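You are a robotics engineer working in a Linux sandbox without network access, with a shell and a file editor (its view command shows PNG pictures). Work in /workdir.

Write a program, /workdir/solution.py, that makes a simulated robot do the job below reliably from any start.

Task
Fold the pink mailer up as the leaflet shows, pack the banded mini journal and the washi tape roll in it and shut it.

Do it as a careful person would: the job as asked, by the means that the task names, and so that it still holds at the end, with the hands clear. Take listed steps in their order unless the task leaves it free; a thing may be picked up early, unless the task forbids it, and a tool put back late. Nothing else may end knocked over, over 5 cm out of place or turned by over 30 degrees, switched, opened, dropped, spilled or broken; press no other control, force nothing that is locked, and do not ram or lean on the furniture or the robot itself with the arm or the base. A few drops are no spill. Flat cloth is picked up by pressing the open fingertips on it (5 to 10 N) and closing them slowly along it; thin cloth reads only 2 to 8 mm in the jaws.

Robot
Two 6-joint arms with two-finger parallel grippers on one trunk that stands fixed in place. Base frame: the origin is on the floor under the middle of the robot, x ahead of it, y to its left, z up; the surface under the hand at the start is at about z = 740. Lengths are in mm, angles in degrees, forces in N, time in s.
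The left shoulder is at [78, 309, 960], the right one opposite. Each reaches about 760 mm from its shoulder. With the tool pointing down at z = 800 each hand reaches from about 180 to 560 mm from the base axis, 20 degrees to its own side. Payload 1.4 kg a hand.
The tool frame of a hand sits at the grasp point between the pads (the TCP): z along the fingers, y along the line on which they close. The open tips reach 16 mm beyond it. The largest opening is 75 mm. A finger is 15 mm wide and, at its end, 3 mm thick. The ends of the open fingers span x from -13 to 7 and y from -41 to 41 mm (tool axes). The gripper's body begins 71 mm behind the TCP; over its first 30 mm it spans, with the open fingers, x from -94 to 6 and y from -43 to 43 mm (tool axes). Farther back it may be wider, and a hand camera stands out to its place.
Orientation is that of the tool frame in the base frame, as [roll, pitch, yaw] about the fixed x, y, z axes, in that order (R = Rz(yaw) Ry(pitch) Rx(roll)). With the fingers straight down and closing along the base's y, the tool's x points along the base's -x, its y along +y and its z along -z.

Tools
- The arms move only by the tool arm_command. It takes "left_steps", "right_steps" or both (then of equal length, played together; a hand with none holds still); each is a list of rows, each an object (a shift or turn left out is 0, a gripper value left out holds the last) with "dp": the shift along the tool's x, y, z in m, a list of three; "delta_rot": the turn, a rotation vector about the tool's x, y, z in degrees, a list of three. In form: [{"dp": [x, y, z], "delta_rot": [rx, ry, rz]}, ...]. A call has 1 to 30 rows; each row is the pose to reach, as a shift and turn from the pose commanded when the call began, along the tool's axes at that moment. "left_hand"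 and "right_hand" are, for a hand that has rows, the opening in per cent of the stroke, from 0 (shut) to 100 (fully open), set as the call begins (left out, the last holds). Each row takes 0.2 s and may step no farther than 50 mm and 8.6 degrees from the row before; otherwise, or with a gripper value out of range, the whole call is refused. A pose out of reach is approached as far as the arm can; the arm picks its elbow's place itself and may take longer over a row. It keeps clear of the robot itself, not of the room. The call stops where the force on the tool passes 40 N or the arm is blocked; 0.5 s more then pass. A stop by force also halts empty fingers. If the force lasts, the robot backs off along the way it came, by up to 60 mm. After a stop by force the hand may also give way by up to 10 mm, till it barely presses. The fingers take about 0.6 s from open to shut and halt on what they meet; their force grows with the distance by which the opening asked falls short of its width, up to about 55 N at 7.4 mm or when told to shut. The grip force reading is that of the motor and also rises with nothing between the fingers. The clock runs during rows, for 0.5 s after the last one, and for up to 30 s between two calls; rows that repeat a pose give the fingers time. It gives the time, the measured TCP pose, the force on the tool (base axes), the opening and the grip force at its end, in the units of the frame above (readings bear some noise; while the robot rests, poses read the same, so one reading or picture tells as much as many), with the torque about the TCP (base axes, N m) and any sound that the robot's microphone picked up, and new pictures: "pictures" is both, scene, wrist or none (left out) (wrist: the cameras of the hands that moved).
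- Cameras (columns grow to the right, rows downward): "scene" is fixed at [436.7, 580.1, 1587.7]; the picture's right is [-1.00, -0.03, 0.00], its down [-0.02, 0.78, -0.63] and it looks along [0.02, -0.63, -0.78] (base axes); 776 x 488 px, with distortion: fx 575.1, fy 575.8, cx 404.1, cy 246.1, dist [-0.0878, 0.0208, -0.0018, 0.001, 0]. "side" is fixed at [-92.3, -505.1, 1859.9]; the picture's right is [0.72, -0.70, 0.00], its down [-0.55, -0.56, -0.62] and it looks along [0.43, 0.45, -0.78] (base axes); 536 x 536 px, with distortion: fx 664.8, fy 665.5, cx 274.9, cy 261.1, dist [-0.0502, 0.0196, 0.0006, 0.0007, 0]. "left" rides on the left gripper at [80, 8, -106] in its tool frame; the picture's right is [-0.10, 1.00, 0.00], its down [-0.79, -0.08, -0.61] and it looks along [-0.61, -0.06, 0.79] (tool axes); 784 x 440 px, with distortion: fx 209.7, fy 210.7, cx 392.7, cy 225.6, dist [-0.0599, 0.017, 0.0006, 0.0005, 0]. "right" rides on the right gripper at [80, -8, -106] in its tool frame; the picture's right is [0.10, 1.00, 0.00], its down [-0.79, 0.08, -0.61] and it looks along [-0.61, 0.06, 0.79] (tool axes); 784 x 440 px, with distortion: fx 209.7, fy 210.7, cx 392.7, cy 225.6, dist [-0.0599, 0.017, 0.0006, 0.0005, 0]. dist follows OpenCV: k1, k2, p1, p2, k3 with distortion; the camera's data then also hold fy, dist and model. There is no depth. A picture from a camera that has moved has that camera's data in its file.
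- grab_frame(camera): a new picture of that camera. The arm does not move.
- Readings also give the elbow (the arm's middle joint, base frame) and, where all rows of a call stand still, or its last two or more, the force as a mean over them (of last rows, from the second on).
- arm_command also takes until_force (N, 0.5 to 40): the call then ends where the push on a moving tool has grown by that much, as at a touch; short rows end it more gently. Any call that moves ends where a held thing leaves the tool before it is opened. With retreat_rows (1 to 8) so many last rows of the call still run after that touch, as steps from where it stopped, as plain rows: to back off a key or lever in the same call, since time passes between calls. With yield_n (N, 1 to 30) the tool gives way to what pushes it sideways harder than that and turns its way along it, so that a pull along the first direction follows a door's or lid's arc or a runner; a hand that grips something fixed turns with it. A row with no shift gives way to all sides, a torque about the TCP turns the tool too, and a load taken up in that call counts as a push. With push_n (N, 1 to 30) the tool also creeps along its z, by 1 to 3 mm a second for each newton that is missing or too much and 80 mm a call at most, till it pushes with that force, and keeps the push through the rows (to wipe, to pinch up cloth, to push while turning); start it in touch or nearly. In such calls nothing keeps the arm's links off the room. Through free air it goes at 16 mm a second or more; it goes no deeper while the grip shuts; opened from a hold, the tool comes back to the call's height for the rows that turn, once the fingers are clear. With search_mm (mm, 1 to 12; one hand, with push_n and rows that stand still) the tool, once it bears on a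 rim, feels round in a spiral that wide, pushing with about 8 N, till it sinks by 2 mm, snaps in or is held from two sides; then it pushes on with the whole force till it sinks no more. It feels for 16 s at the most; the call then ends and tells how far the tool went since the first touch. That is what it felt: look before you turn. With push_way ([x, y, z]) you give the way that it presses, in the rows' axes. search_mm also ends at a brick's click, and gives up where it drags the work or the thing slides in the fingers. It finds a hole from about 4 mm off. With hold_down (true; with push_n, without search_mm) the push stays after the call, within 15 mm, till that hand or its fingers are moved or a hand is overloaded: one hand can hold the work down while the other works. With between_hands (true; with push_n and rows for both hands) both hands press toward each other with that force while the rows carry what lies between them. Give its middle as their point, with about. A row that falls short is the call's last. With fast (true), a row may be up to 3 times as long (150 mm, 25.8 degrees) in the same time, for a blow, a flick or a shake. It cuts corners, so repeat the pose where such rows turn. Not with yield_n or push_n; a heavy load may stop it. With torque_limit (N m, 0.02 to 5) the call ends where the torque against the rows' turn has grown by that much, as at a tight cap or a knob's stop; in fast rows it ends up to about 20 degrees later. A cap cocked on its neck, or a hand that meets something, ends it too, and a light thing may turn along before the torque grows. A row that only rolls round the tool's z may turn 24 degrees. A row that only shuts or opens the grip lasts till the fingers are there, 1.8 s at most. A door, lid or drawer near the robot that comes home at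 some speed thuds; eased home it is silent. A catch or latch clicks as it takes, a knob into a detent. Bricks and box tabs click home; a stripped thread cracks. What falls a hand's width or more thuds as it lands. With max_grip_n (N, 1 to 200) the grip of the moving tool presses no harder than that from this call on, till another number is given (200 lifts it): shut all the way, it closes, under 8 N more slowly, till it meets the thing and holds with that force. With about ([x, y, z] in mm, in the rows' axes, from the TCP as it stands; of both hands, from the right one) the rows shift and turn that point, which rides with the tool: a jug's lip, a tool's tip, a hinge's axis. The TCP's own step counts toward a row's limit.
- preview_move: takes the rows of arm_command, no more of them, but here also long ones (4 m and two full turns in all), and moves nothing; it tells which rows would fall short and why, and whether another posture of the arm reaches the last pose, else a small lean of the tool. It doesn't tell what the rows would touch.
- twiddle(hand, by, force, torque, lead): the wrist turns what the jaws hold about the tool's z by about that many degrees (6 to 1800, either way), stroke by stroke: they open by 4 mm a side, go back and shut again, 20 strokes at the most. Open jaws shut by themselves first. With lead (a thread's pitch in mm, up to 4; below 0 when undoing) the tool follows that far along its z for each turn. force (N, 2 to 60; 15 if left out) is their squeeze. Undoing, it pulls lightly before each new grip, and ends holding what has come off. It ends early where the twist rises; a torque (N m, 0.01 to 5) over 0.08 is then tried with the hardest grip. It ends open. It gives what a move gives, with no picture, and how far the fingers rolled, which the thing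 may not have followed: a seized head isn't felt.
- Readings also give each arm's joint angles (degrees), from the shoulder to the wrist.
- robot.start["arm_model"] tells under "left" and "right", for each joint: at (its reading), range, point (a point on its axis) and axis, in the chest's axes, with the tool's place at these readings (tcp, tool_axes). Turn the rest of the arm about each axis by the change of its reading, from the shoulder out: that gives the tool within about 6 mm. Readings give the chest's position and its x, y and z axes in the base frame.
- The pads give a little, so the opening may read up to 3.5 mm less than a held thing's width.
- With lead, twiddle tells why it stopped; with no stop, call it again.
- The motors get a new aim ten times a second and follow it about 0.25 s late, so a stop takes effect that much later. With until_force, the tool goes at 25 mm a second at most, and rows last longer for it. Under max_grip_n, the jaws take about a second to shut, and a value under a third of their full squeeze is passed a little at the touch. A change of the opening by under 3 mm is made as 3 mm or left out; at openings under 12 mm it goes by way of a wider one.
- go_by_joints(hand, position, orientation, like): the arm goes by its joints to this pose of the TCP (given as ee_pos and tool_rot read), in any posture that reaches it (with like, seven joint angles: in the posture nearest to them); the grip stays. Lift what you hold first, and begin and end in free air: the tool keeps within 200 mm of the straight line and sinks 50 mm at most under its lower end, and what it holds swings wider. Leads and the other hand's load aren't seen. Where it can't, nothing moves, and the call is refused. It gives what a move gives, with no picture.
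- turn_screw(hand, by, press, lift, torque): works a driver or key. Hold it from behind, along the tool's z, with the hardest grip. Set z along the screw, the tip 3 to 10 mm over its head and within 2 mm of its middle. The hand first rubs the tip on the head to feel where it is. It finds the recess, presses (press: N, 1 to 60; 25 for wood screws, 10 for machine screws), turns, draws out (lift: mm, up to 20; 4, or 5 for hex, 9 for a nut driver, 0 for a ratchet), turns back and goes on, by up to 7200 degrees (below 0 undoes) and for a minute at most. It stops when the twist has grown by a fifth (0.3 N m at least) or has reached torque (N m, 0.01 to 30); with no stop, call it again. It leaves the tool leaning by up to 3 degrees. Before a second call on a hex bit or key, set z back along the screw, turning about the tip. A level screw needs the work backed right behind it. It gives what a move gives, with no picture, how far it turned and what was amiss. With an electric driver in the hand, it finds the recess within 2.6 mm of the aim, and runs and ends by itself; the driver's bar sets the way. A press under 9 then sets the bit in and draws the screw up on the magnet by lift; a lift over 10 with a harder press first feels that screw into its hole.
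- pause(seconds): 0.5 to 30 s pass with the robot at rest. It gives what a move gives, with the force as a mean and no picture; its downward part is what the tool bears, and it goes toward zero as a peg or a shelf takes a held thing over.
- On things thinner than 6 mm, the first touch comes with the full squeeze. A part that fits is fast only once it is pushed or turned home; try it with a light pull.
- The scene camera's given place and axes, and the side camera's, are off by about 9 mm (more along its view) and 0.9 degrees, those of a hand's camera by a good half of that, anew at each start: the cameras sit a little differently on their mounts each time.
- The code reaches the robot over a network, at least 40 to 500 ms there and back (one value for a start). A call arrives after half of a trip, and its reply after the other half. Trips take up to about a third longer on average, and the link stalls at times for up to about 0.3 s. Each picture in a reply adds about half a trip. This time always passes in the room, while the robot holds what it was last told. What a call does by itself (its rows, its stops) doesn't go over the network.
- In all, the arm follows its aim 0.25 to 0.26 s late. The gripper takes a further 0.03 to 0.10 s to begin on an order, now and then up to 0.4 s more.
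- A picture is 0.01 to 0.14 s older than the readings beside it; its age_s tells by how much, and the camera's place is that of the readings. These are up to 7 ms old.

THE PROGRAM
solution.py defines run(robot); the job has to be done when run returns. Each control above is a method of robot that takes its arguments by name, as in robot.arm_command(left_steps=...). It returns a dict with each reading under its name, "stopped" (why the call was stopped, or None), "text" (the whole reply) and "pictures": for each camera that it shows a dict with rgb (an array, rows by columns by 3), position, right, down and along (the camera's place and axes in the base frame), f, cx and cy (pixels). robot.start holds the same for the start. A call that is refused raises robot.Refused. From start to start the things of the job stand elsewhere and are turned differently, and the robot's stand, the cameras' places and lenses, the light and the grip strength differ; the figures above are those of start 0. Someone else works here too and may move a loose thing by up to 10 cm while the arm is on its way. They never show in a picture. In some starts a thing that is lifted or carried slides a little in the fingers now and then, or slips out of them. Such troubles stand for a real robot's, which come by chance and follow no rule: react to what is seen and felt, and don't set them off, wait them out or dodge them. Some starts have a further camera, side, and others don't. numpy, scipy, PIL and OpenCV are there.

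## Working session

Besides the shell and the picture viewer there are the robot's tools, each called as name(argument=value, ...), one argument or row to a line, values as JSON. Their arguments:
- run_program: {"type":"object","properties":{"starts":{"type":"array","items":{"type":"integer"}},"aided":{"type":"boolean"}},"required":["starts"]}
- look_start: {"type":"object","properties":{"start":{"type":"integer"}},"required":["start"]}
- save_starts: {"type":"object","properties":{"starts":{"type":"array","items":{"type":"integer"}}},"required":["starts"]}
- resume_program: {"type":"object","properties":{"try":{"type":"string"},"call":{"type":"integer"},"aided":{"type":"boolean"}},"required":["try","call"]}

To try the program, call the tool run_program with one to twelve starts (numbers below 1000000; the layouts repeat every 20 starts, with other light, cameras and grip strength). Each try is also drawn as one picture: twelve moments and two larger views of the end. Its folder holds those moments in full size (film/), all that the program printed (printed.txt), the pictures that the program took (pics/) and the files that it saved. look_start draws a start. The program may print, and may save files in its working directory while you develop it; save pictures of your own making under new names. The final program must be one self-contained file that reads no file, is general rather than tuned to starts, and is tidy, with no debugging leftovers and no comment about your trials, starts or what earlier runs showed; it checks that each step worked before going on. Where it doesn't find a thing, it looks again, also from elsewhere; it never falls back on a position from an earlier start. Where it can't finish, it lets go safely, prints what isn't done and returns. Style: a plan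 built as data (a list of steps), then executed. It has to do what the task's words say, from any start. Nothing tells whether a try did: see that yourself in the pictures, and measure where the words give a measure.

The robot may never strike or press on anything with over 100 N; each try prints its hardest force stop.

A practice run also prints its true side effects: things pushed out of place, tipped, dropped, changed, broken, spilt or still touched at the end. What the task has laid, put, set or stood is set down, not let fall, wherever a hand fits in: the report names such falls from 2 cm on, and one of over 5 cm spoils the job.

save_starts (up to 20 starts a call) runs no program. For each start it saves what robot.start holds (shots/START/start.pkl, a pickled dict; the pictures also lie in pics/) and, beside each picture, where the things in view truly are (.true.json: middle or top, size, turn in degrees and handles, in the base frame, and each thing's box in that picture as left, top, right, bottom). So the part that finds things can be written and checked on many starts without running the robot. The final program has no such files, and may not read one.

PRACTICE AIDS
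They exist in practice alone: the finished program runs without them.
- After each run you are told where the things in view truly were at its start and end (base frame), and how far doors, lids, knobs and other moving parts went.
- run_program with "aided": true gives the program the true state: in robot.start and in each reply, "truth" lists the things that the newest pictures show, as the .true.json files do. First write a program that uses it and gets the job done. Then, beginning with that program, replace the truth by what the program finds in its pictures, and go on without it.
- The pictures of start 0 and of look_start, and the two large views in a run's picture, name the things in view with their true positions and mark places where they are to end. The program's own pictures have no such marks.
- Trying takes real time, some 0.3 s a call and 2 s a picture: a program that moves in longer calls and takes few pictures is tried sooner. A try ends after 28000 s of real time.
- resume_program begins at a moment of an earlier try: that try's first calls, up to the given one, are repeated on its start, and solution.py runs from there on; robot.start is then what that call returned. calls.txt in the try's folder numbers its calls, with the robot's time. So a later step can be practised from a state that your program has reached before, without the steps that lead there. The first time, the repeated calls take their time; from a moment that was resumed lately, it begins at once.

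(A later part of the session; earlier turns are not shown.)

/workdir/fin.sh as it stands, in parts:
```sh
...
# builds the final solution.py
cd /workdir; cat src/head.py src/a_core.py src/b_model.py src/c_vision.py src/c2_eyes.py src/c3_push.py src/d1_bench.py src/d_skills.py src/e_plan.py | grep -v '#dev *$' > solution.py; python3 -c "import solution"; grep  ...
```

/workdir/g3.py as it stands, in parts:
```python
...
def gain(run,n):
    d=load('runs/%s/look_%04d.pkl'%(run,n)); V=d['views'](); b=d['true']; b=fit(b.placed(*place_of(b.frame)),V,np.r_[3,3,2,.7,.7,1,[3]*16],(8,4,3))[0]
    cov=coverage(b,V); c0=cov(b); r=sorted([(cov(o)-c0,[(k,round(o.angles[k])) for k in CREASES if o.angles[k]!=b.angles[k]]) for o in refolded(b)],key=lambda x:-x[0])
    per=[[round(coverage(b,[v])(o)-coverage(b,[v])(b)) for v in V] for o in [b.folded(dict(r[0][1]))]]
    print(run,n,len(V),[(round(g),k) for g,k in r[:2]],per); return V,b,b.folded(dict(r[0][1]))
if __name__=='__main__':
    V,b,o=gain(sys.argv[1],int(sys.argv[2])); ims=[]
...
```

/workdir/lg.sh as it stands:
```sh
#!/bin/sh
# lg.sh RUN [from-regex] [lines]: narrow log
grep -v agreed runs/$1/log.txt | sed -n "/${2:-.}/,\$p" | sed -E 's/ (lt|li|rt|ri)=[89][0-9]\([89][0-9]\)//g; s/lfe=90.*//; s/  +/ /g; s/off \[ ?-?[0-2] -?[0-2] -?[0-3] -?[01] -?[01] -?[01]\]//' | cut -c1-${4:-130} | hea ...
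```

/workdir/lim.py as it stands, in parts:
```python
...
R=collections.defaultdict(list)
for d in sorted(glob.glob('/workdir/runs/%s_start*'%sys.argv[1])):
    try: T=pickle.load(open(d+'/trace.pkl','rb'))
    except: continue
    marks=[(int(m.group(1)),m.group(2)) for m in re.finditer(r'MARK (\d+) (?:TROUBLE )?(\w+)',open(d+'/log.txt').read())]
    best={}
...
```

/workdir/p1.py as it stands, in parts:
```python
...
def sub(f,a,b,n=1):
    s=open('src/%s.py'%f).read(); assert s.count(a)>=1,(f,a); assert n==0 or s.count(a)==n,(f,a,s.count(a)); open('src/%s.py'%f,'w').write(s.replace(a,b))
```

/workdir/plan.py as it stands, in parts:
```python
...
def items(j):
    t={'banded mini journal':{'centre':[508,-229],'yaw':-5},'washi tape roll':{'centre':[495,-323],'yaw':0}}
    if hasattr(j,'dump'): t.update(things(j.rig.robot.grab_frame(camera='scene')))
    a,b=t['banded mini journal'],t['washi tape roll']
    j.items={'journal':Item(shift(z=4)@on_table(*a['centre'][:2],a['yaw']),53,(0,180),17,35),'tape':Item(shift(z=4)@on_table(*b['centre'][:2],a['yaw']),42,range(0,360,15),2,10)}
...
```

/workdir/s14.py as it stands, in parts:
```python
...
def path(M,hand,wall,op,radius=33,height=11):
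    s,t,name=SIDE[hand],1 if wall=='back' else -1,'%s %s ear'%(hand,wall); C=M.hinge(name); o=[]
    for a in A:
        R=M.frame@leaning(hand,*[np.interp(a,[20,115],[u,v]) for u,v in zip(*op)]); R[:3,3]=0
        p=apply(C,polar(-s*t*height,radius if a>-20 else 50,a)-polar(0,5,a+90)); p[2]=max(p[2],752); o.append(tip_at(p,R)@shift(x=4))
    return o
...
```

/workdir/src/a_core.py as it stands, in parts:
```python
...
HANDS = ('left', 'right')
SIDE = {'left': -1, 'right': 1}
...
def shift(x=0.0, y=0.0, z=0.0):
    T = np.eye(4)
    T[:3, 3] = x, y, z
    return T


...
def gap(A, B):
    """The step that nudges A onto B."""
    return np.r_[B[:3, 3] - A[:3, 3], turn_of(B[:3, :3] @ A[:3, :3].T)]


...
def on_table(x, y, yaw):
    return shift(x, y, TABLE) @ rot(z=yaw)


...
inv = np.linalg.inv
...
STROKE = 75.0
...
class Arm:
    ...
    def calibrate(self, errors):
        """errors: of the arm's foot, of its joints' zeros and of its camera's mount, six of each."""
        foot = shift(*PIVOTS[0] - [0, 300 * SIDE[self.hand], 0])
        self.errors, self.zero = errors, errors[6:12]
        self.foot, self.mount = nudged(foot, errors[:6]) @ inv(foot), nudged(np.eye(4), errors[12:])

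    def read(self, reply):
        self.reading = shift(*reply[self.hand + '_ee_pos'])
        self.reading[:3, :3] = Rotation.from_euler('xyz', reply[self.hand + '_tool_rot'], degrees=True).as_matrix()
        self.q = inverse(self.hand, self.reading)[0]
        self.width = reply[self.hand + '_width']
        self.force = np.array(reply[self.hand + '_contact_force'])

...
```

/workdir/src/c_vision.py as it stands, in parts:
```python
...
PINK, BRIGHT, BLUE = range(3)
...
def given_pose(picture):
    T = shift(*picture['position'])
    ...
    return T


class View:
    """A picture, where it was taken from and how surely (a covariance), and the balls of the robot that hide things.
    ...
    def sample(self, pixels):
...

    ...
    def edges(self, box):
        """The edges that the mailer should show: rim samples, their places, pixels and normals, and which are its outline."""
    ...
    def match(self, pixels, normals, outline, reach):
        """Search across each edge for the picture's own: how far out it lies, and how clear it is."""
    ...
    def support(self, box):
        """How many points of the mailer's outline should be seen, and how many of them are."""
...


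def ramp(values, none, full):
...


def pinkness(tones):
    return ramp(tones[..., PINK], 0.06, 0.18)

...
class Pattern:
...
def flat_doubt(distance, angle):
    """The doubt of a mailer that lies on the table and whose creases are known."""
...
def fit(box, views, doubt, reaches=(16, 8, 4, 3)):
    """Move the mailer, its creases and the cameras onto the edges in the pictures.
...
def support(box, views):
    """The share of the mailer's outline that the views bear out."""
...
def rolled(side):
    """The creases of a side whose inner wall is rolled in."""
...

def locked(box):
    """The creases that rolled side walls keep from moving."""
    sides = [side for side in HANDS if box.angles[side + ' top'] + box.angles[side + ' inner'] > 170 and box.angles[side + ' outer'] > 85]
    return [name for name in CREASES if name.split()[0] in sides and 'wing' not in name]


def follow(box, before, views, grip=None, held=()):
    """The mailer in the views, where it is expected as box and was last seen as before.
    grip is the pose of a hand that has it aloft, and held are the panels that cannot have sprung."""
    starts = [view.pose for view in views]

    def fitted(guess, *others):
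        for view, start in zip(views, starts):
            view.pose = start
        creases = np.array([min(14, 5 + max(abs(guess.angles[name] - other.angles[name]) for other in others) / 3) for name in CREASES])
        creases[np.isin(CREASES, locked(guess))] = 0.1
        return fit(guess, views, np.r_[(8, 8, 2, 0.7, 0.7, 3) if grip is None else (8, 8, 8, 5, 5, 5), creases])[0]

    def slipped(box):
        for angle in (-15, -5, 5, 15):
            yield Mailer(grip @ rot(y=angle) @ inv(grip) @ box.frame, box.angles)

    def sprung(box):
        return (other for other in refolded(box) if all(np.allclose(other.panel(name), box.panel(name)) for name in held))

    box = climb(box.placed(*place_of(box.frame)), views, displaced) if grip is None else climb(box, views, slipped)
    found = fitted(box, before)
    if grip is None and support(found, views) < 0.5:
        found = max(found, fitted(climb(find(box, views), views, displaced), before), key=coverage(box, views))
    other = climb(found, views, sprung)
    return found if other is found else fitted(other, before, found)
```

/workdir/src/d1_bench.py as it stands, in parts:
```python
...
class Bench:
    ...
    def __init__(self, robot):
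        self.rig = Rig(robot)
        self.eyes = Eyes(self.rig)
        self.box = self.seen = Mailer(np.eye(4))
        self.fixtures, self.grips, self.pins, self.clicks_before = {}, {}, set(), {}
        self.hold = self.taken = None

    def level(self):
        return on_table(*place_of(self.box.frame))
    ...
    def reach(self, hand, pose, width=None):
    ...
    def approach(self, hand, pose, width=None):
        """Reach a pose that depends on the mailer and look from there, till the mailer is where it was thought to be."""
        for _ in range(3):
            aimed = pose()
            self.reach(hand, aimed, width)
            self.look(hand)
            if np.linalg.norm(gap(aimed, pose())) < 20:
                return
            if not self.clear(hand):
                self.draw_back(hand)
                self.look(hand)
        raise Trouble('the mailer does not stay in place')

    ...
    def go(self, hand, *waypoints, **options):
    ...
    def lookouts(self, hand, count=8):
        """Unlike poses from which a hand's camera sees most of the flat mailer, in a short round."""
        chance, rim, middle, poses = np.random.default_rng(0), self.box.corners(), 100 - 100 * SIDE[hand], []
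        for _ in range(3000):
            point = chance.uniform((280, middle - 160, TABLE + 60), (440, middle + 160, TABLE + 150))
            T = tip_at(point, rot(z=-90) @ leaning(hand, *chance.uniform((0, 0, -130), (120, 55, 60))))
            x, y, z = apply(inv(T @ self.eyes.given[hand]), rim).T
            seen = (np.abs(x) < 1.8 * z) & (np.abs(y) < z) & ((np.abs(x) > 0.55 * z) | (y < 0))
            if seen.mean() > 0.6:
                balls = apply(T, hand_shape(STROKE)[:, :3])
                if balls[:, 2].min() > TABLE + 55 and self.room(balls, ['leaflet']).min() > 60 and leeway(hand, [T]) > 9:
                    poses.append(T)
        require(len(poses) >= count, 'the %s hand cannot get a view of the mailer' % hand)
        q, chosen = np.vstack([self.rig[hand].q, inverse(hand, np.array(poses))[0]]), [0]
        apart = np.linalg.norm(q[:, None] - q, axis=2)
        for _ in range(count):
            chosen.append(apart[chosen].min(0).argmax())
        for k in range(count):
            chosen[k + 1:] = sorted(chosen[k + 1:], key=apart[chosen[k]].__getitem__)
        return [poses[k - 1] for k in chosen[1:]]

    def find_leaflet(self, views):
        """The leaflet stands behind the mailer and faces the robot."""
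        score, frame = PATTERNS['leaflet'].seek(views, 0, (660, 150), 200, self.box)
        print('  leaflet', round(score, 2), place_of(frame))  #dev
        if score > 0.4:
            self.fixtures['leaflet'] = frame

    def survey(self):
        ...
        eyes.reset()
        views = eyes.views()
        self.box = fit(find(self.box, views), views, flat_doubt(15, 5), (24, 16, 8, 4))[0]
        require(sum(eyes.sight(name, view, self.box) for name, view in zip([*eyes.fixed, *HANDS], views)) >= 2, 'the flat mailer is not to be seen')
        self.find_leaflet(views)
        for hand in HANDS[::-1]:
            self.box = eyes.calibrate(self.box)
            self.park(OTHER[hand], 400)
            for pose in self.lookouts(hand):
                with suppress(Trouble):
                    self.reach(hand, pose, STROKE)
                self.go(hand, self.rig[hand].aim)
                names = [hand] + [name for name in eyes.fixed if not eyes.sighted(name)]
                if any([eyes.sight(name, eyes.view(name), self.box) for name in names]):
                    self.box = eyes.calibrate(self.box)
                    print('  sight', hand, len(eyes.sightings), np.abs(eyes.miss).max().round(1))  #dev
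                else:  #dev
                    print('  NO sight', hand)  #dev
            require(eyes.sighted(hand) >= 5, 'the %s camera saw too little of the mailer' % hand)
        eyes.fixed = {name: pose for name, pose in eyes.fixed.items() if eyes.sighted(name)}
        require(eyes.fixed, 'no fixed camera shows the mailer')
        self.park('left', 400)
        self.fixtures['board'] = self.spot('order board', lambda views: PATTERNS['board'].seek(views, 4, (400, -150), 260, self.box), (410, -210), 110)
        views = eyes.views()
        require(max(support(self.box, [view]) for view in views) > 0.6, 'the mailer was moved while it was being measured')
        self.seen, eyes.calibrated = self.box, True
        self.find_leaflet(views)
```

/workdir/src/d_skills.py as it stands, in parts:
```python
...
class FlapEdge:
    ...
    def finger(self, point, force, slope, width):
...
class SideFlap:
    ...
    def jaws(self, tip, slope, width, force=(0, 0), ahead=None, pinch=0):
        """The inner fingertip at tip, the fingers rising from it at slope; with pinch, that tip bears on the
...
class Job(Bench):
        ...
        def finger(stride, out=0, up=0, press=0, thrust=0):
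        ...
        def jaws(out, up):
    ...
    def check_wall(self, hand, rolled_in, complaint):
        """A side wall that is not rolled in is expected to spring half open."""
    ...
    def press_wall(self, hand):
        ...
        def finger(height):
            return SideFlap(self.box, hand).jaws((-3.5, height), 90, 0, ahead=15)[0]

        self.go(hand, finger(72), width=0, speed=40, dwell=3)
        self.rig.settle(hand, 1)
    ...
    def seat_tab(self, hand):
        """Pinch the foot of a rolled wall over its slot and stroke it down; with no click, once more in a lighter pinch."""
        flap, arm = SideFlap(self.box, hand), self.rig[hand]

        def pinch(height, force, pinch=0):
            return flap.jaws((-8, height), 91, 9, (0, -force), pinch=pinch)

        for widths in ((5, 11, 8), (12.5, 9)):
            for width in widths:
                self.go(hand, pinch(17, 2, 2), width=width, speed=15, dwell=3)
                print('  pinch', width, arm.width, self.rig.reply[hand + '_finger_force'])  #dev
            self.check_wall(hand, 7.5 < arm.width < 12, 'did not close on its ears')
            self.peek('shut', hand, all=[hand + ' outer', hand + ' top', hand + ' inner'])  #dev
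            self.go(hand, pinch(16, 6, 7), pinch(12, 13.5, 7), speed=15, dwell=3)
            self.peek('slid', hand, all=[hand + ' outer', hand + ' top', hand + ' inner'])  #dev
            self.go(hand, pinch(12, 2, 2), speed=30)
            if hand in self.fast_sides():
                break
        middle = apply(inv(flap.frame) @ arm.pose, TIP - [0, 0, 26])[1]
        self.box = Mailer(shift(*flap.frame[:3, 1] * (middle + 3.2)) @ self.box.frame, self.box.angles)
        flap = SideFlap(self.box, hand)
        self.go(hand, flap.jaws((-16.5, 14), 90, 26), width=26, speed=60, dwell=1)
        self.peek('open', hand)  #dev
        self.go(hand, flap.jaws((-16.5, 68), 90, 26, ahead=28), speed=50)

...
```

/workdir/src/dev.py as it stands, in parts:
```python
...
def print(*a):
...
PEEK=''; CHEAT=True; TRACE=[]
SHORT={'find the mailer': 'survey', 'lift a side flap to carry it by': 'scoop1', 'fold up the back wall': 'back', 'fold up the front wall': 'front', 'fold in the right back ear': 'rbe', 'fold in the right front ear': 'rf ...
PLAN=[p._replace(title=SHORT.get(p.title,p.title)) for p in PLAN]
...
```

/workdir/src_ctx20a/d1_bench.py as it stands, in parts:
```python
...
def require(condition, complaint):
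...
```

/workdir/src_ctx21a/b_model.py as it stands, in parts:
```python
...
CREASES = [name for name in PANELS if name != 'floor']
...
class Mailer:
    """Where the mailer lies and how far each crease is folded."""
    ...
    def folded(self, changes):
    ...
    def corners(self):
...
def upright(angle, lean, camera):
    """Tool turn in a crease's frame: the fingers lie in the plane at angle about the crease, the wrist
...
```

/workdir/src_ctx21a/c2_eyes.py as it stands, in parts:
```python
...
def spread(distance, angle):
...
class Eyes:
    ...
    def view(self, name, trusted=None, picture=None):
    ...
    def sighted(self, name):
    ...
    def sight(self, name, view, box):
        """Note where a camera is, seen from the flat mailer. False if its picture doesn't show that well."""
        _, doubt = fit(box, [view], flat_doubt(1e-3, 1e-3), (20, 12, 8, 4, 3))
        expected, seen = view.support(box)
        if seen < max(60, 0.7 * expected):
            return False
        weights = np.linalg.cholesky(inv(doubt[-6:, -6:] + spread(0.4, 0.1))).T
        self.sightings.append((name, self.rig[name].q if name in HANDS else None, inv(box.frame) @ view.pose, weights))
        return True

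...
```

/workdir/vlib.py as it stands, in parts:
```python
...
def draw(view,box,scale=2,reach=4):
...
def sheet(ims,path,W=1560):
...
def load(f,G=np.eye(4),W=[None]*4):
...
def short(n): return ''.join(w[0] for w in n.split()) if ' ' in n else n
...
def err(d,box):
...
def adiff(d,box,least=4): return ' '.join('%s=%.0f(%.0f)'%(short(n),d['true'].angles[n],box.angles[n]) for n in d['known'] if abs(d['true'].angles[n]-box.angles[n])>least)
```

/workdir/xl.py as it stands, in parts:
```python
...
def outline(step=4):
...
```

View /workdir/v/m.png

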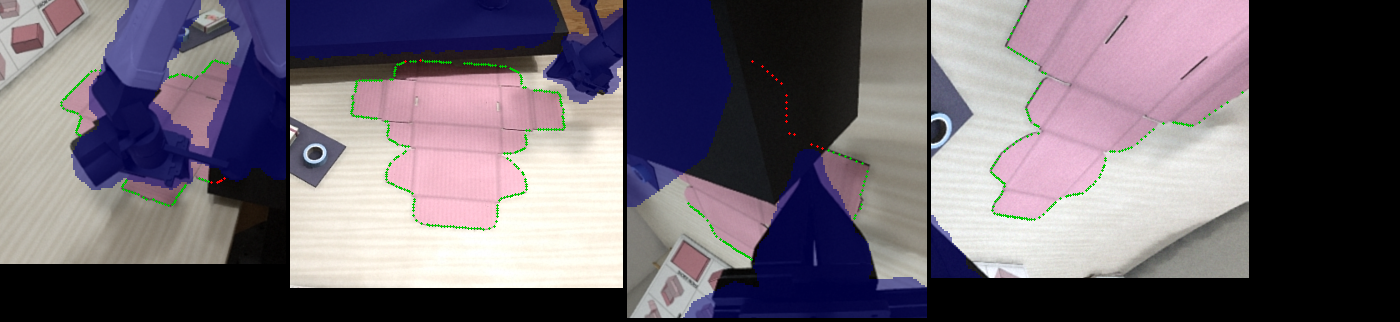

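```bash
cd /workdir; sed -n 148,152p src/c_vision.py; cat > /tmp/ed4.py <<'EOF'
import sys; sys.path.insert(0,'/workdir')
from p1 import sub
sub('c_vision','PINK, BRIGHT, BLUE = range(3)','PINK, BRIGHT, BLUE, BLANK = range(4)')
sub('c_vision','''    Its tones are counted from white, those of the bare table, and pink that glare has washed out is restored."""''','''    Its tones are counted from white, those of the bare table. Pink that glare has paled is restored, and where glare
    has left no colour at all the picture is blank."""''')
sub('c_vision','''        self.tones[..., PINK] += glare * np.maximum(self.tones[..., PINK] - 0.025, 0)
''','''        self.tones[..., PINK] += glare * np.maximum(self.tones[..., PINK] - 0.025, 0)
        self.tones = np.dstack([self.tones, ramp(picture['rgb'][..., 1].astype(np.float32), 238, 250)])
''')
sub('c_vision','''/ 0.3) * pink
''','''/ 0.3) * pink
        clear = np.maximum(clear, np.clip(fall[..., BRIGHT] / 0.4, 0, 1) * tones[:, :-10, BLANK] - 0.1)
''')
sub('c_vision','''        """At half size: 1 where the picture is pink, -1 where it isn't, 0 behind the robot."""
        votes = 2 * pinkness(self.tones[::2, ::2]) - 1
''','''        """At half size: 1 where the picture is pink, -1 where it isn't, 0 where it is black, blank or behind the robot."""
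        tones = self.tones[::2, ::2]
        votes = pinkness(tones) - (1 - pinkness(tones)) * ramp(tones[..., BRIGHT], -1.5, -1.1) * (1 - 0.9 * tones[..., BLANK])
''')
sub('c_vision','''        _, _, pixels, normals, outline = self.edges(box)
        offsets, clear = self.match(pixels[outline], normals[outline], outline[outline], 4)
        return np.array([outline.sum(), np.sum((clear > 0.3) & (np.abs(offsets) < 2))])
''','''        _, _, pixels, normals, outline = self.edges(box)
        if not outline.any():
            return np.zeros(2)
        offsets, clear = self.match(pixels[outline], normals[outline], outline[outline], 4)
        seen, inside = (clear > 0.3) & (np.abs(offsets) < 2), self.sample((pixels - 3 * normals)[None, outline])[0]
        return np.array([np.sum(seen | (inside[:, BLANK] < 0.5) & (inside[:, BRIGHT] > -1.5)), seen.sum()])
''')
EOF
python3 /tmp/ed4.py; cat > g4.py <<'EOF'
from vlib import *
d='runs/140_start71/pics/'; box=Mailer(on_table(382,48,-107)); ims=[]
for f in sorted(glob.glob(d+'*_right.png'))[2:10]:
    p=json.load(open(f[:-3]+'json')); p['rgb']=cv2.imread(f)[...,::-1].copy()
    T=given_pose(p); tool=T@inv(shift(80,-8,-106))
    v=View(p,T.copy(),spread(10,3),np.array([[0,0,-999,1.]]))
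    fit(box,[v],flat_doubt(1e-3,1e-3),(20,12,8,4,3)); print(f[-13:],v.support(box),gap(T,v.pose))
    ims.append(cv2.resize(draw(v,box,1)[0],None,fx=.49,fy=.49,interpolation=cv2.INTER_AREA))
sheet(ims,'v/m.png',1560)
EOF
python3 g4.py
```

```text
        tones = sum(self.sample(across + k * aside) for k in (-1, 0, 1)) / 3
        fall, offsets = tones[:, 2:-8] - tones[:, 8:-2], steps[5:-5]
        pink = pinkness(tones[:, :-10])
        clear = np.where(outline[:, None], fall[..., PINK] / 0.2, (np.abs(fall[..., BRIGHT]) + fall[..., PINK]) / 0.3) * pink
        rows, best = np.arange(len(pixels)), np.argmax(np.tanh(clear) * (1 - 0.5 * (offsets / reach) ** 2), 1)
012_right.png [21 15] [-3.78  2.63 -1.12  1.18  1.9   1.04]
015_right.png [98 50] [ 3.11 -4.42 -6.62  0.4   1.93 -1.  ]
020_right.png [54 16] [-0.53 -2.18 -1.96 -0.2   1.37 -1.98]
024_right.png [20  5] [-3.04  0.94  2.11  1.39  1.59  1.29]
027_right.png [39 31] [-6.14 -3.27  1.64 -1.41  2.05 -1.88]
031_right.png [41 35] [-9.46  4.43 -0.65  1.55 -0.09 -2.91]
036_right.png [62 26] [-1.48 -4.08  2.66  1.43  1.57 -2.04]
040_right.png [62 31] [-2.63  4.62  2.89 -1.37  3.23  1.2 ]
```

View /workdir/v/m.png

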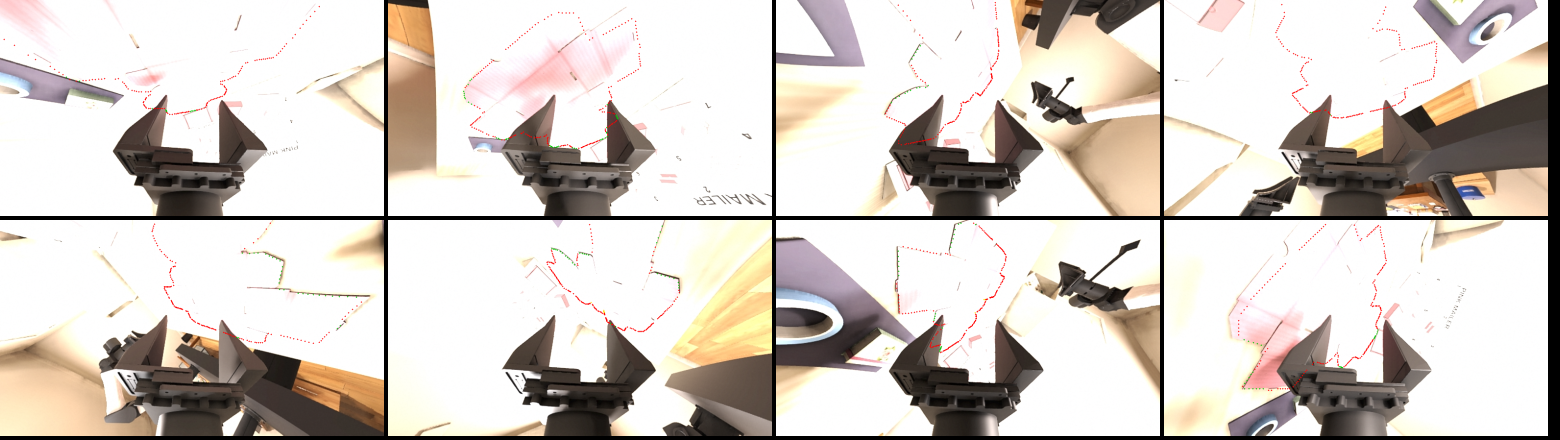

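```bash
cd /workdir; cat > /tmp/ed5.py <<'EOF'
import sys; sys.path.insert(0,'/workdir')
from p1 import sub
sub('c2_eyes','if seen < max(60, 0.7 * expected):','if seen < max(25 if name in HANDS else 60, 0.7 * expected):')
sub('d1_bench','chance, rim, middle, poses = np.random.default_rng(0), self.box.corners(), 100 - 100 * SIDE[hand], []','chance, rim, middle, poses = self.chance, self.box.corners(), 100 - 100 * SIDE[hand], []')
sub('d1_bench','''        self.hold = self.taken = None
''','''        self.hold = self.taken = None
        self.chance = np.random.default_rng(0)
''')
s=open('src/d1_bench.py').read()
a=s.index("            for pose in self.lookouts(hand):"); b=s.index("        eyes.fixed = {name: pose")
s=s[:a]+'''            for _ in range(3):
                if eyes.sighted(hand) < 7:
                    self.sight_round(hand)
            require(eyes.sighted(hand) >= 5, 'the %s camera saw too little of the mailer' % hand)
'''+s[b:]
s=s.replace('''    def find_leaflet(self''','''    def sight_round(self, hand):
        """Take a hand round the flat mailer, and calibrate anew after each good picture."""
        eyes = self.eyes
        for pose in self.lookouts(hand):
            with suppress(Trouble):
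                self.reach(hand, pose, STROKE)
            self.go(hand, self.rig[hand].aim)
            names = [hand] + [name for name in eyes.fixed if not eyes.sighted(name)]
            if any([eyes.sight(name, eyes.view(name), self.box) for name in names]):
                self.box = eyes.calibrate(self.box)
                print('  sight', hand, len(eyes.sightings), np.abs(eyes.miss).max().round(1))  #dev
            else:  #dev
                print('  NO sight', hand)  #dev

    def find_leaflet(self''')
open('src/d1_bench.py','w').write(s)
sub('d_skills','''jaws((-3.5, height), 90, 0, ahead=15)[0]

        self.go(hand, finger(72), width=0,''','''jaws((-6, height), 90, 3, ahead=15)[0]

        self.go(hand, finger(72), width=3,''')
EOF
python3 /tmp/ed5.py; cat > reg.py <<'EOF'
from vlib import *
import re,random,multiprocessing as mp
cv2.setNumThreads(1)
def one(a):
    f,old=a; d=load(f); V=d['views'](); aloft=d['grip'] if d['held'] and d['step'] in ('scoop1','back','front','scoop2') else None
    if d['held'] and d['step'] not in ('scoop1','back','front'): return None
    held=locked(d['prior'])+(['left inner'] if d['held'] else [])
    b=follow(d['prior'],d['before'],V,aloft,held); return f[5:-4].replace('/look',''),old,err(d,b),support(b,V),adiff(d,b,8)
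if __name__=='__main__':
    A=[]
    for d in glob.glob('runs/%s_start*'%sys.argv[1]):
        for m in re.finditer(r'(\d+) look (\d+)',open(d+'/log.txt').read()): A.append((d+'/look_%04d.pkl'%int(m.group(1)),int(m.group(2))))
    random.seed(0); bad=[a for a in A if a[1]>=9]; A=bad+random.sample([a for a in A if a[1]<9],int(sys.argv[2]))
    R=[r for r in mp.Pool(2).map(one,A) if r]
    o=np.array([r[1] for r in R if r[1]<9]); n=np.array([r[2][0] for r in R if r[1]<9]); print(len(R),'old',o.mean(),'new',n.mean(),'support',np.percentile([r[3] for r in R],[0,1,5,50]))
    for r in R:
        if r[1]>=12 or r[2][0]>=9: print(r[0],r[1],'->%.0f'%r[2][0],short(r[2][1]),'%.2f'%r[3],r[4])
EOF
time OMP_NUM_THREADS=1 OPENBLAS_NUM_THREADS=1 python3 reg.py 140 300
```

```text
288 old 2.9644128113879002 new 2.955984700225971 support [0.83 0.86 0.88 0.94]
140_start70_0769 11 ->11 flap 0.91 
140_start61_0352 69 ->69 ri 0.93 rt=74(56) ri=105(54)
140_start61_0358 71 ->71 ri 0.87 rt=74(55) ri=105(52)
140_start65_0280 11 ->11 lbe 0.83 lbe=-6(-18)
140_start65_0294 13 ->13 lbe 0.85 lbe=-6(-20)
140_start65_0300 10 ->10 lbe 0.88 lbe=-6(-19)
140_start66_0086 75 ->2 lw 1.00 
real	0m47.082s
user	1m28.376s
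sys	0m2.241s
```

```bash
cd /workdir; ./lg.sh 140_start61 'MARK.* stand ' 48 140; grep -h "pinch" runs/1[34]*_start*/log.txt | awk '{k=$2; v=$3; printf "%s %.0f\n",k,v}' | sort -n | uniq -c | awk '{printf "%s:%s x%s; ",$2,$3,$1}'
```

```text
MARK 293 stand t=446 [378 201 -88 0 0 0] front=78 back=71 lid=-2 lfe=-8 lbe=-9 lt=43 li=15 rfe=82 rbe=86 rw=-2 ro=49 rt=36 ri=7
 299 look 3 rfe 
 306 look 2 lw 
 313 front | err [ 1.1 -5.2 -2. ] F [ 1.7 -2.3 -0.3] w 0.0
 route lack -3 [-0.4 27.1 39.6 84.8] [ 33.8 40.1 62.8 233.1]
 320 up | err [-0.9 1.5 4.3] F [ 2.6 -1.4 -0.2] w 57.4
 324 over | err [0.5 0.7 5.1] F [ 3.3 -2.2 4.2] w 27.0
326 STOP stopped in row 5 (right hand): the held thing left the tool; the comma
 330 w22 | err [-3.6 3.6 1.9] F [ 0.7 -1. 0.7] w 22.0
 pinch 5 8.7 34.4
 pinch 11 11.4 3.5
 pinch 8 8.7 40.2
 333 shut | err [0.3 2.5 0.7] F [-0.3 -0.2 1.7] w 8.7
 334 slid | err [-0.3 0.6 5.7] F [-1.2 -0.8 15.1] w 8.7
 pinch 12.5 12.5 0.6
 pinch 9 12.9 0.0
roll: the right wall did not close on its ears
MARK 337 TROUBLE roll t=526 [378 200 -88 0 0 0] front=85 back=89 lid=9 lfe=-7 lbe=-10 lw=-2 lt=43 li=16 rfe=90 rbe=90 ro=55 rt=55 ri=55
 341 look 73 ri rt=75(53) ri=105(52) 
 352 look 69 ri rt=74(56) ri=105(54) 
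 358 look 71 ri li=13(17) rt=74(55) ri=105(52) 
MARK 358 regrouped t=543 [375 199 -88 0 0 0] front=86 back=89 lid=5 lfe=-7 lbe=-9 lt=41 li=17 rfe=90 rbe=92 ro=90 rt=55 ri=52
 366 look 16 lfe back=90(82) rt=74(55) off [ 1 -2 7 -9 0 0] 
 373 front | err [ 0.8 -7.9 0.8] F [ 3.4 -3.8 0.3] w 0.0
 379 up | err [ 3.8 -1.3 -2. ] F [ 4.3 -0.5 -1.9] w 57.4
 383 over | err [ 5. -2.3 -1.5] F [ 3.7 -0.9 1.4] w 27.0
 385 w22 | err [ 2.2 -0.2 -6.5] F [-1.2 0.3 -1.5] w 22.0
 pinch 5 8.7 32.0
 pinch 11 11.0 0.9
 pinch 8 9.1 13.2
 388 shut | err [ 5.3 -1.3 -6.6] F [ 1.5 -0.5 -0.1] w 9.1
 389 slid | err [ 5.3 -2.7 -4. ] F [-0.5 0.1 11.7] w 9.5
 pinch 12.5 12.5 0.2
 pinch 9 9.9 6.2
 392 shut | err [ 5.6 -2.7 -8.7] F [-1.3 0.9 0. ] w 9.9
393 !! heard: click
 393 slid | err [ 5.9 -4.1 -5.3] F [-1.1 1. 9.1] w 9.9
 395 open | err [ 2.3 -2.4 -6.6] F [-1.5 -0.5 -1.1] w 25.8
 400 look 2 ri rt=79(93) ri=100(86) 
 404 pressed | err [ 0.6 -2.8 1.4] F [ 0.9 -1.8 16. ] w 0.0
 409 look 3 lbe 
MARK 409 roll t=621 [373 193 -88 0 0 -1] front=89 back=89 lid=8 lfe=-7 lbe=-9 lt=40 li=19 rfe=90 rbe=90 ro=90 rt=93 ri=86
 route lack -7 [-1.7 88. 33. 41. ] [ 79.6 144.7 145.1 187.8]
 415 look 3 ro li=13(19) 
 423 look 3 ro lt=44(39) li=13(20)  
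 428 look 2 li lt=44(39) li=13(20) 
 430 pinned | err [-4.7 2.4 2.1] F [ 3.5 0.5 17.4] w 0.0
 433 leant | err [-0.2 -3.1 -0.1] F [ 0.1 -3.3 -0.1] w 0.0
5:10 x3; 5:11 x2; 5:4 x2; 5:5 x1; 5:6 x1; 5:7 x1; 5:8 x9; 5:9 x54; 8:10 x5; 8:7 x2; 8:8 x14; 8:9 x52; 9:10 x14; 9:11 x1; 9:12 x1; 9:13 x1; 9:8 x7; 9:9 x19; 11:10 x2; 11:11 x55; 11:12 x12; 11:13 x1; 11:8 x2; 11:9 x1; 12.5:10 x1; 12.5:12 x15; 12.5:13 x22; 12.5:14 x5; 
```

```bash
cd /workdir; cat > /tmp/ed6.py <<'EOF'
import sys; sys.path.insert(0,'/workdir')
from p1 import sub
s=open('src/c_vision.py').read()
a=s.index('def locked(box):'); b=s.index('def follow(')
s=s[:a]+'''def locked(box):
    """The creases that rolled side walls keep from moving; no other side wall stays upright."""
    return {name: angle for side in HANDS if box.angles[side + ' outer'] > 83 for name, angle in rolled(side).items()}


'''+s[b:]
open('src/c_vision.py','w').write(s)
sub('c_vision','creases[np.isin(CREASES, locked(guess))] = 0.1','creases[np.isin(CREASES, list(locked(guess)))] = 0.1')
sub('c_vision','''    return found if other is found else fitted(other, before, found)''','''    if other is not found:
        found = fitted(other.folded(locked(other)), before, found)
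    return found.folded(locked(found))''')
sub('d_skills','''            self.check_wall(hand, 7.5 < arm.width < 12, 'did not close on its ears')
''','''            self.check_wall(hand, 7.5 < arm.width < widths[-1] + 5, 'did not close on its ears')
''')
EOF
python3 /tmp/ed6.py; sed -i 's/held=locked(d\[.prior.\])+/held=list(locked(d["prior"]))+/' reg.py; OMP_NUM_THREADS=1 OPENBLAS_NUM_THREADS=1 python3 reg.py 140 100; ./go.sh - 0 survey end "" "CHEAT=False"
```

```text
102 old 3.0105263157894737 new 2.966998568395895 support [0.83 0.85 0.88 0.95]
140_start70_0769 11 ->11 flap 0.91 
140_start61_0352 69 ->4 front 0.91 rt=74(93) ri=105(86)
140_start61_0358 71 ->2 lbe 0.89 rt=74(93) ri=105(86)
140_start65_0280 11 ->11 lbe 0.83 lbe=-6(-18)
140_start65_0294 13 ->13 lbe 0.85 lbe=-6(-20)
140_start65_0300 10 ->10 lbe 0.88 lbe=-6(-19)
140_start66_0086 75 ->2 lw 1.00 
```

run_program(
  starts=[71,73,75,76,77,78,80,89,92,99],
  aided=true,
)

```text
start 71: the program ran to its end; ended at 855 s after 495 calls; force stops 0; side effects: none; picture: runs/146_start71/film.png
truly, at the start (base frame, mm): pink mailer middle [382.0, 48.0, 741.0], turned -107.0 degrees; banded mini journal middle [411.0, -214.0, 752.0], turned -72.0 degrees; pink mailer inside top [386.0, 47.0, 743.0], turned -107.0 degrees; washi tape roll middle [319.0, -238.0, 752.0], turned 104.0 degrees; order board middle [373.0, -224.0, 742.0], turned -76.0 degrees; pink mailer right inner wall middle [330.0, -126.0, 741.0], turned to -0.0 degrees (shut 90.0, open 0.0); pink mailer right wall top middle [339.0, -96.0, 741.0], turned to -0.0 degrees (shut 90.0, open 0.0); pink mailer right outer wall middle [348.0, -65.0, 741.0], turned to -0.0 degrees (shut 90.0, open 0.0); pink mailer right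 back ear middle [427.0, -78.0, 741.0], turned to 0.0 degrees (shut 90.0, open 0.0); pink mailer right front ear middle [275.0, -32.0, 741.0], turned to -0.0 degrees (shut 90.0, open 0.0); pink mailer right lid wing middle [507.0, -92.0, 741.0], turned to 0.0 degrees (shut 90.0, open 0.0); pink mailer left inner wall middle [434.0, 221.0, 741.0], turned to -0.0 degrees (shut 90.0, open 0.0); pink mailer back wall middle [459.0, 25.0, 741.0], turned to -0.0 degrees (shut 90.0, open 0.0); pink mailer left front ear middle [337.0, 173.0, 741.0], turned to -0.0 degrees (shut 90.0, open 0.0); pink mailer front wall middle [305.0, 71.0, 741.0], turned to 0.0 degrees (shut 90.0, open 0.0); pink mailer left wall top middle [425.0, 191.0, 741.0], turned to -0.0 degrees (shut 90.0, open 0.0)
truly, at the end (base frame, mm): pink mailer middle [382.0, 48.0, 741.0], turned -107.0 degrees; banded mini journal middle [411.0, -214.0, 752.0], turned -72.0 degrees; pink mailer inside top [386.0, 47.0, 743.0], turned -107.0 degrees; washi tape roll middle [319.0, -238.0, 752.0], turned 104.0 degrees; pink mailer right wall top middle [339.0, -96.0, 741.0], turned to -0.0 degrees (shut 90.0, open 0.0); pink mailer right inner wall middle [330.0, -126.0, 741.0], turned to -0.0 degrees (shut 90.0, open 0.0); pink mailer right outer wall middle [348.0, -65.0, 741.0], turned to -0.0 degrees (shut 90.0, open 0.0); pink mailer right back ear middle [427.0, -78.0, 741.0], turned to 0.0 degrees (shut 90.0, open 0.0); pink mailer right front ear middle [275.0, -32.0, 741.0], turned to -0.0 degrees (shut 90.0, open 0.0); order board middle [373.0, -224.0, 742.0], turned -76.0 degrees; pink mailer right lid wing middle [507.0, -92.0, 741.0], turned to 0.0 degrees (shut 90.0, open 0.0); pink mailer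 back wall middle [459.0, 25.0, 741.0], turned to -0.0 degrees (shut 90.0, open 0.0); pink mailer front wall middle [305.0, 71.0, 741.0], turned to 0.0 degrees (shut 90.0, open 0.0); pink mailer lid middle [535.0, 2.0, 741.0], turned to -0.0 degrees (shut 90.0, open 0.0); pink mailer left inner wall middle [434.0, 221.0, 741.0], turned to -0.0 degrees (shut 90.0, open 0.0); pink mailer tuck flap middle [607.0, -20.0, 741.0], turned to -0.0 degrees (shut 90.0, open 0.0)
truly, parts that move: pink mailer right inner wall turns from 90 (shut) to 0 (open) degrees: -0 at the start, -0 to -0 on the way, -0 at the end; pink mailer right wall top turns from 90 (shut) to 0 (open) degrees: -0 at the start, -0 to -0 on the way, -0 at the end; pink mailer right outer wall turns from 90 (shut) to 0 (open) degrees: -0 at the start, -0 to -0 on the way, -0 at the end; pink mailer right back ear turns from 90 (shut) to 0 (open) degrees: 0 at the start, 0 to 0 on the way, 0 at the end; pink mailer right front ear turns from 90 (shut) to 0 (open) degrees: -0 at the start, -0 to -0 on the way, -0 at the end; pink mailer right lid wing turns from 90 (shut) to 0 (open) degrees: 0 at the start, 0 to 0 on the way, 0 at the end; pink mailer left inner wall turns from 90 (shut) to 0 (open) degrees: -0 at the start, -0 to -0 on the way, -0 at the end; pink mailer back wall turns from 90 (shut) to 0 (open) degrees: -0 at the start, -0 to -0 on the way, -0 at the end
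LEFT survey ['survey', 'survey', 'survey', 'survey'] 0 cheats 0 clicks 651s

start 73: the program ran to its end; ended at 1272 s after 771 calls; force stops 0; side effects: none; picture: runs/146_start73/film.png
truly, at the start (base frame, mm): pink mailer middle [341.0, 152.0, 741.0], turned -84.0 degrees; banded mini journal middle [378.0, -200.0, 752.0], turned -91.0 degrees; pink mailer inside top [345.0, 152.0, 743.0], turned -84.0 degrees; washi tape roll middle [284.0, -193.0, 752.0], turned 85.0 degrees; pink mailer front wall middle [261.0, 144.0, 741.0], turned to 0.0 degrees (shut 90.0, open 0.0); pink mailer left front ear middle [251.0, 251.0, 741.0], turned to -0.0 degrees (shut 90.0, open 0.0); pink mailer right front ear middle [273.0, 37.0, 741.0], turned to -0.0 degrees (shut 90.0, open 0.0); pink mailer left outer wall middle [329.0, 269.0, 741.0], turned to -0.0 degrees (shut 90.0, open 0.0); pink mailer back wall middle [421.0, 160.0, 741.0], turned to -0.0 degrees (shut 90.0, open 0.0); order board middle [338.0, -197.0, 742.0], turned -95.0 degrees; pink mailer right outer wall middle [352.0, 35.0, 741.0], turned to -0.0 degrees (shut 90.0, open 0.0); pink mailer left wall top middle [326.0, 301.0, 741.0], turned to -0.0 degrees (shut 90.0, open 0.0); pink mailer right inner wall middle [359.0, -29.0, 741.0], turned to -0.0 degrees (shut 90.0, open 0.0); pink mailer right wall top middle [355.0, 3.0, 741.0], turned to -0.0 degrees (shut 90.0, open 0.0); pink mailer left back ear middle [409.0, 267.0, 741.0], turned to 0.0 degrees (shut 90.0, open 0.0); pink mailer right back ear middle [430.0, 53.0, 741.0], turned to 0.0 degrees (shut 90.0, open 0.0)
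truly, at the end (base frame, mm): pink mailer middle [405.0, 91.0, 741.0], turned -89.0 degrees; pink mailer lid middle [405.0, 91.0, 797.0], turned to 91.5 degrees (shut 90.0, open 0.0); pink mailer right wall top middle [406.0, 5.0, 800.0], turned to 85.6 degrees (shut 90.0, open 0.0); pink mailer front wall middle [353.0, 90.0, 770.0], turned to 89.3 degrees (shut 90.0, open 0.0); pink mailer tuck flap middle [356.0, 90.0, 769.0], turned to 88.1 degrees (shut 90.0, open 0.0); pink mailer right lid wing middle [407.0, 13.0, 776.0], turned to 89.0 degrees (shut 90.0, open 0.0); pink mailer right front ear middle [377.0, 5.0, 769.0], turned to 89.4 degrees (shut 90.0, open 0.0); pink mailer right inner wall middle [406.0, 9.0, 772.0], turned to 93.7 degrees (shut 90.0, open 0.0); pink mailer right outer wall middle [406.0, 2.0, 771.0], turned to 89.5 degrees (shut 90.0, open 0.0); pink mailer back wall middle [456.0, 91.0, 771.0], turned to 91.2 degrees (shut 90.0, open 0.0); pink mailer left wall top middle [404.0, 176.0, 799.0], turned to 94.3 degrees (shut 90.0, open 0.0); pink mailer left lid wing middle [405.0, 168.0, 776.0], turned to 89.2 degrees (shut 90.0, open 0.0); pink mailer left inner wall middle [404.0, 172.0, 771.0], turned to 85.0 degrees (shut 90.0, open 0.0); pink mailer left outer wall middle [404.0, 179.0, 771.0], turned to 89.5 degrees (shut 90.0, open 0.0); order board middle [338.0, -197.0, 742.0], turned -95.0 degrees; mailer leaflet middle [726.0, 84.0, 873.0], turned -86.0 degrees
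truly, parts that move: pink mailer front wall turns from 90 (shut) to 0 (open) degrees: 0 at the start, 0 to 142.4 on the way, 89.3 at the end; pink mailer left front ear turns from 90 (shut) to 0 (open) degrees: -0 at the start, -17.6 to 141.2 on the way, 89.4 at the end; pink mailer right front ear turns from 90 (shut) to 0 (open) degrees: -0 at the start, -17.2 to 134.6 on the way, 89.4 at the end; pink mailer left outer wall turns from 90 (shut) to 0 (open) degrees: -0 at the start, -2.1 to 90.4 on the way, 89.5 at the end; pink mailer back wall turns from 90 (shut) to 0 (open) degrees: -0 at the start, -1.7 to 91.3 on the way, 91.2 at the end; pink mailer right outer wall turns from 90 (shut) to 0 (open) degrees: -0 at the start, -0 to 95.5 on the way, 89.5 at the end; pink mailer left wall top turns from 90 (shut) to 0 (open) degrees: -0 at the start, -0.1 to 96 on the way, 94.3 at the end; pink mailer right inner wall turns from 90 (shut) to 0 (open) degrees: -0 at the start, -0 to 111.4 on the way, 93.7 at the end
done [] 0 cheats 2 clicks 1204s

start 75: the program ran to its end; ended at 1123 s after 732 calls; force stops 0; side effects: none; picture: runs/146_start75/film.png
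truly, at the start (base frame, mm): pink mailer middle [297.0, 228.0, 741.0], turned -97.0 degrees; banded mini journal middle [347.0, -95.0, 752.0], turned -21.0 degrees; pink mailer inside top [301.0, 228.0, 743.0], turned -97.0 degrees; washi tape roll middle [308.0, -181.0, 752.0], turned 155.0 degrees; pink mailer back wall middle [377.0, 219.0, 741.0], turned to -0.0 degrees (shut 90.0, open 0.0); pink mailer right back ear middle [363.0, 112.0, 741.0], turned to 0.0 degrees (shut 90.0, open 0.0); pink mailer front wall middle [218.0, 237.0, 741.0], turned to 0.0 degrees (shut 90.0, open 0.0); pink mailer right outer wall middle [284.0, 111.0, 741.0], turned to -0.0 degrees (shut 90.0, open 0.0); pink mailer left back ear middle [388.0, 326.0, 741.0], turned to 0.0 degrees (shut 90.0, open 0.0); pink mailer lid middle [456.0, 210.0, 741.0], turned to -0.0 degrees (shut 90.0, open 0.0); pink mailer left outer wall middle [311.0, 345.0, 741.0], turned to -0.0 degrees (shut 90.0, open 0.0); pink mailer right wall top middle [280.0, 79.0, 741.0], turned to -0.0 degrees (shut 90.0, open 0.0); pink mailer right front ear middle [206.0, 130.0, 741.0], turned to -0.0 degrees (shut 90.0, open 0.0); pink mailer right lid wing middle [445.0, 112.0, 741.0], turned to 0.0 degrees (shut 90.0, open 0.0); pink mailer left wall top middle [314.0, 377.0, 741.0], turned to -0.0 degrees (shut 90.0, open 0.0); pink mailer left front ear middle [231.0, 344.0, 741.0], turned to -0.0 degrees (shut 90.0, open 0.0)
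truly, at the end (base frame, mm): pink mailer middle [398.0, 92.0, 741.0], turned -89.0 degrees; pink mailer lid middle [399.0, 92.0, 797.0], turned to 91.5 degrees (shut 90.0, open 0.0); pink mailer right wall top middle [400.0, 6.0, 799.0], turned to 92.4 degrees (shut 90.0, open 0.0); pink mailer front wall middle [346.0, 91.0, 770.0], turned to 89.3 degrees (shut 90.0, open 0.0); pink mailer tuck flap middle [349.0, 91.0, 769.0], turned to 88.1 degrees (shut 90.0, open 0.0); pink mailer right lid wing middle [401.0, 15.0, 776.0], turned to 91.6 degrees (shut 90.0, open 0.0); pink mailer right front ear middle [371.0, 6.0, 769.0], turned to 89.4 degrees (shut 90.0, open 0.0); pink mailer right inner wall middle [400.0, 10.0, 771.0], turned to 86.9 degrees (shut 90.0, open 0.0); pink mailer right outer wall middle [400.0, 3.0, 771.0], turned to 89.5 degrees (shut 90.0, open 0.0); pink mailer back wall middle [449.0, 92.0, 771.0], turned to 91.2 degrees (shut 90.0, open 0.0); pink mailer left wall top middle [397.0, 177.0, 799.0], turned to 94.6 degrees (shut 90.0, open 0.0); pink mailer left lid wing middle [398.0, 169.0, 776.0], turned to 89.0 degrees (shut 90.0, open 0.0); pink mailer left inner wall middle [397.0, 173.0, 771.0], turned to 84.7 degrees (shut 90.0, open 0.0); pink mailer left outer wall middle [397.0, 180.0, 771.0], turned to 89.5 degrees (shut 90.0, open 0.0); order board middle [331.0, -131.0, 742.0], turned -25.0 degrees; mailer leaflet middle [741.0, 262.0, 873.0], turned -94.0 degrees
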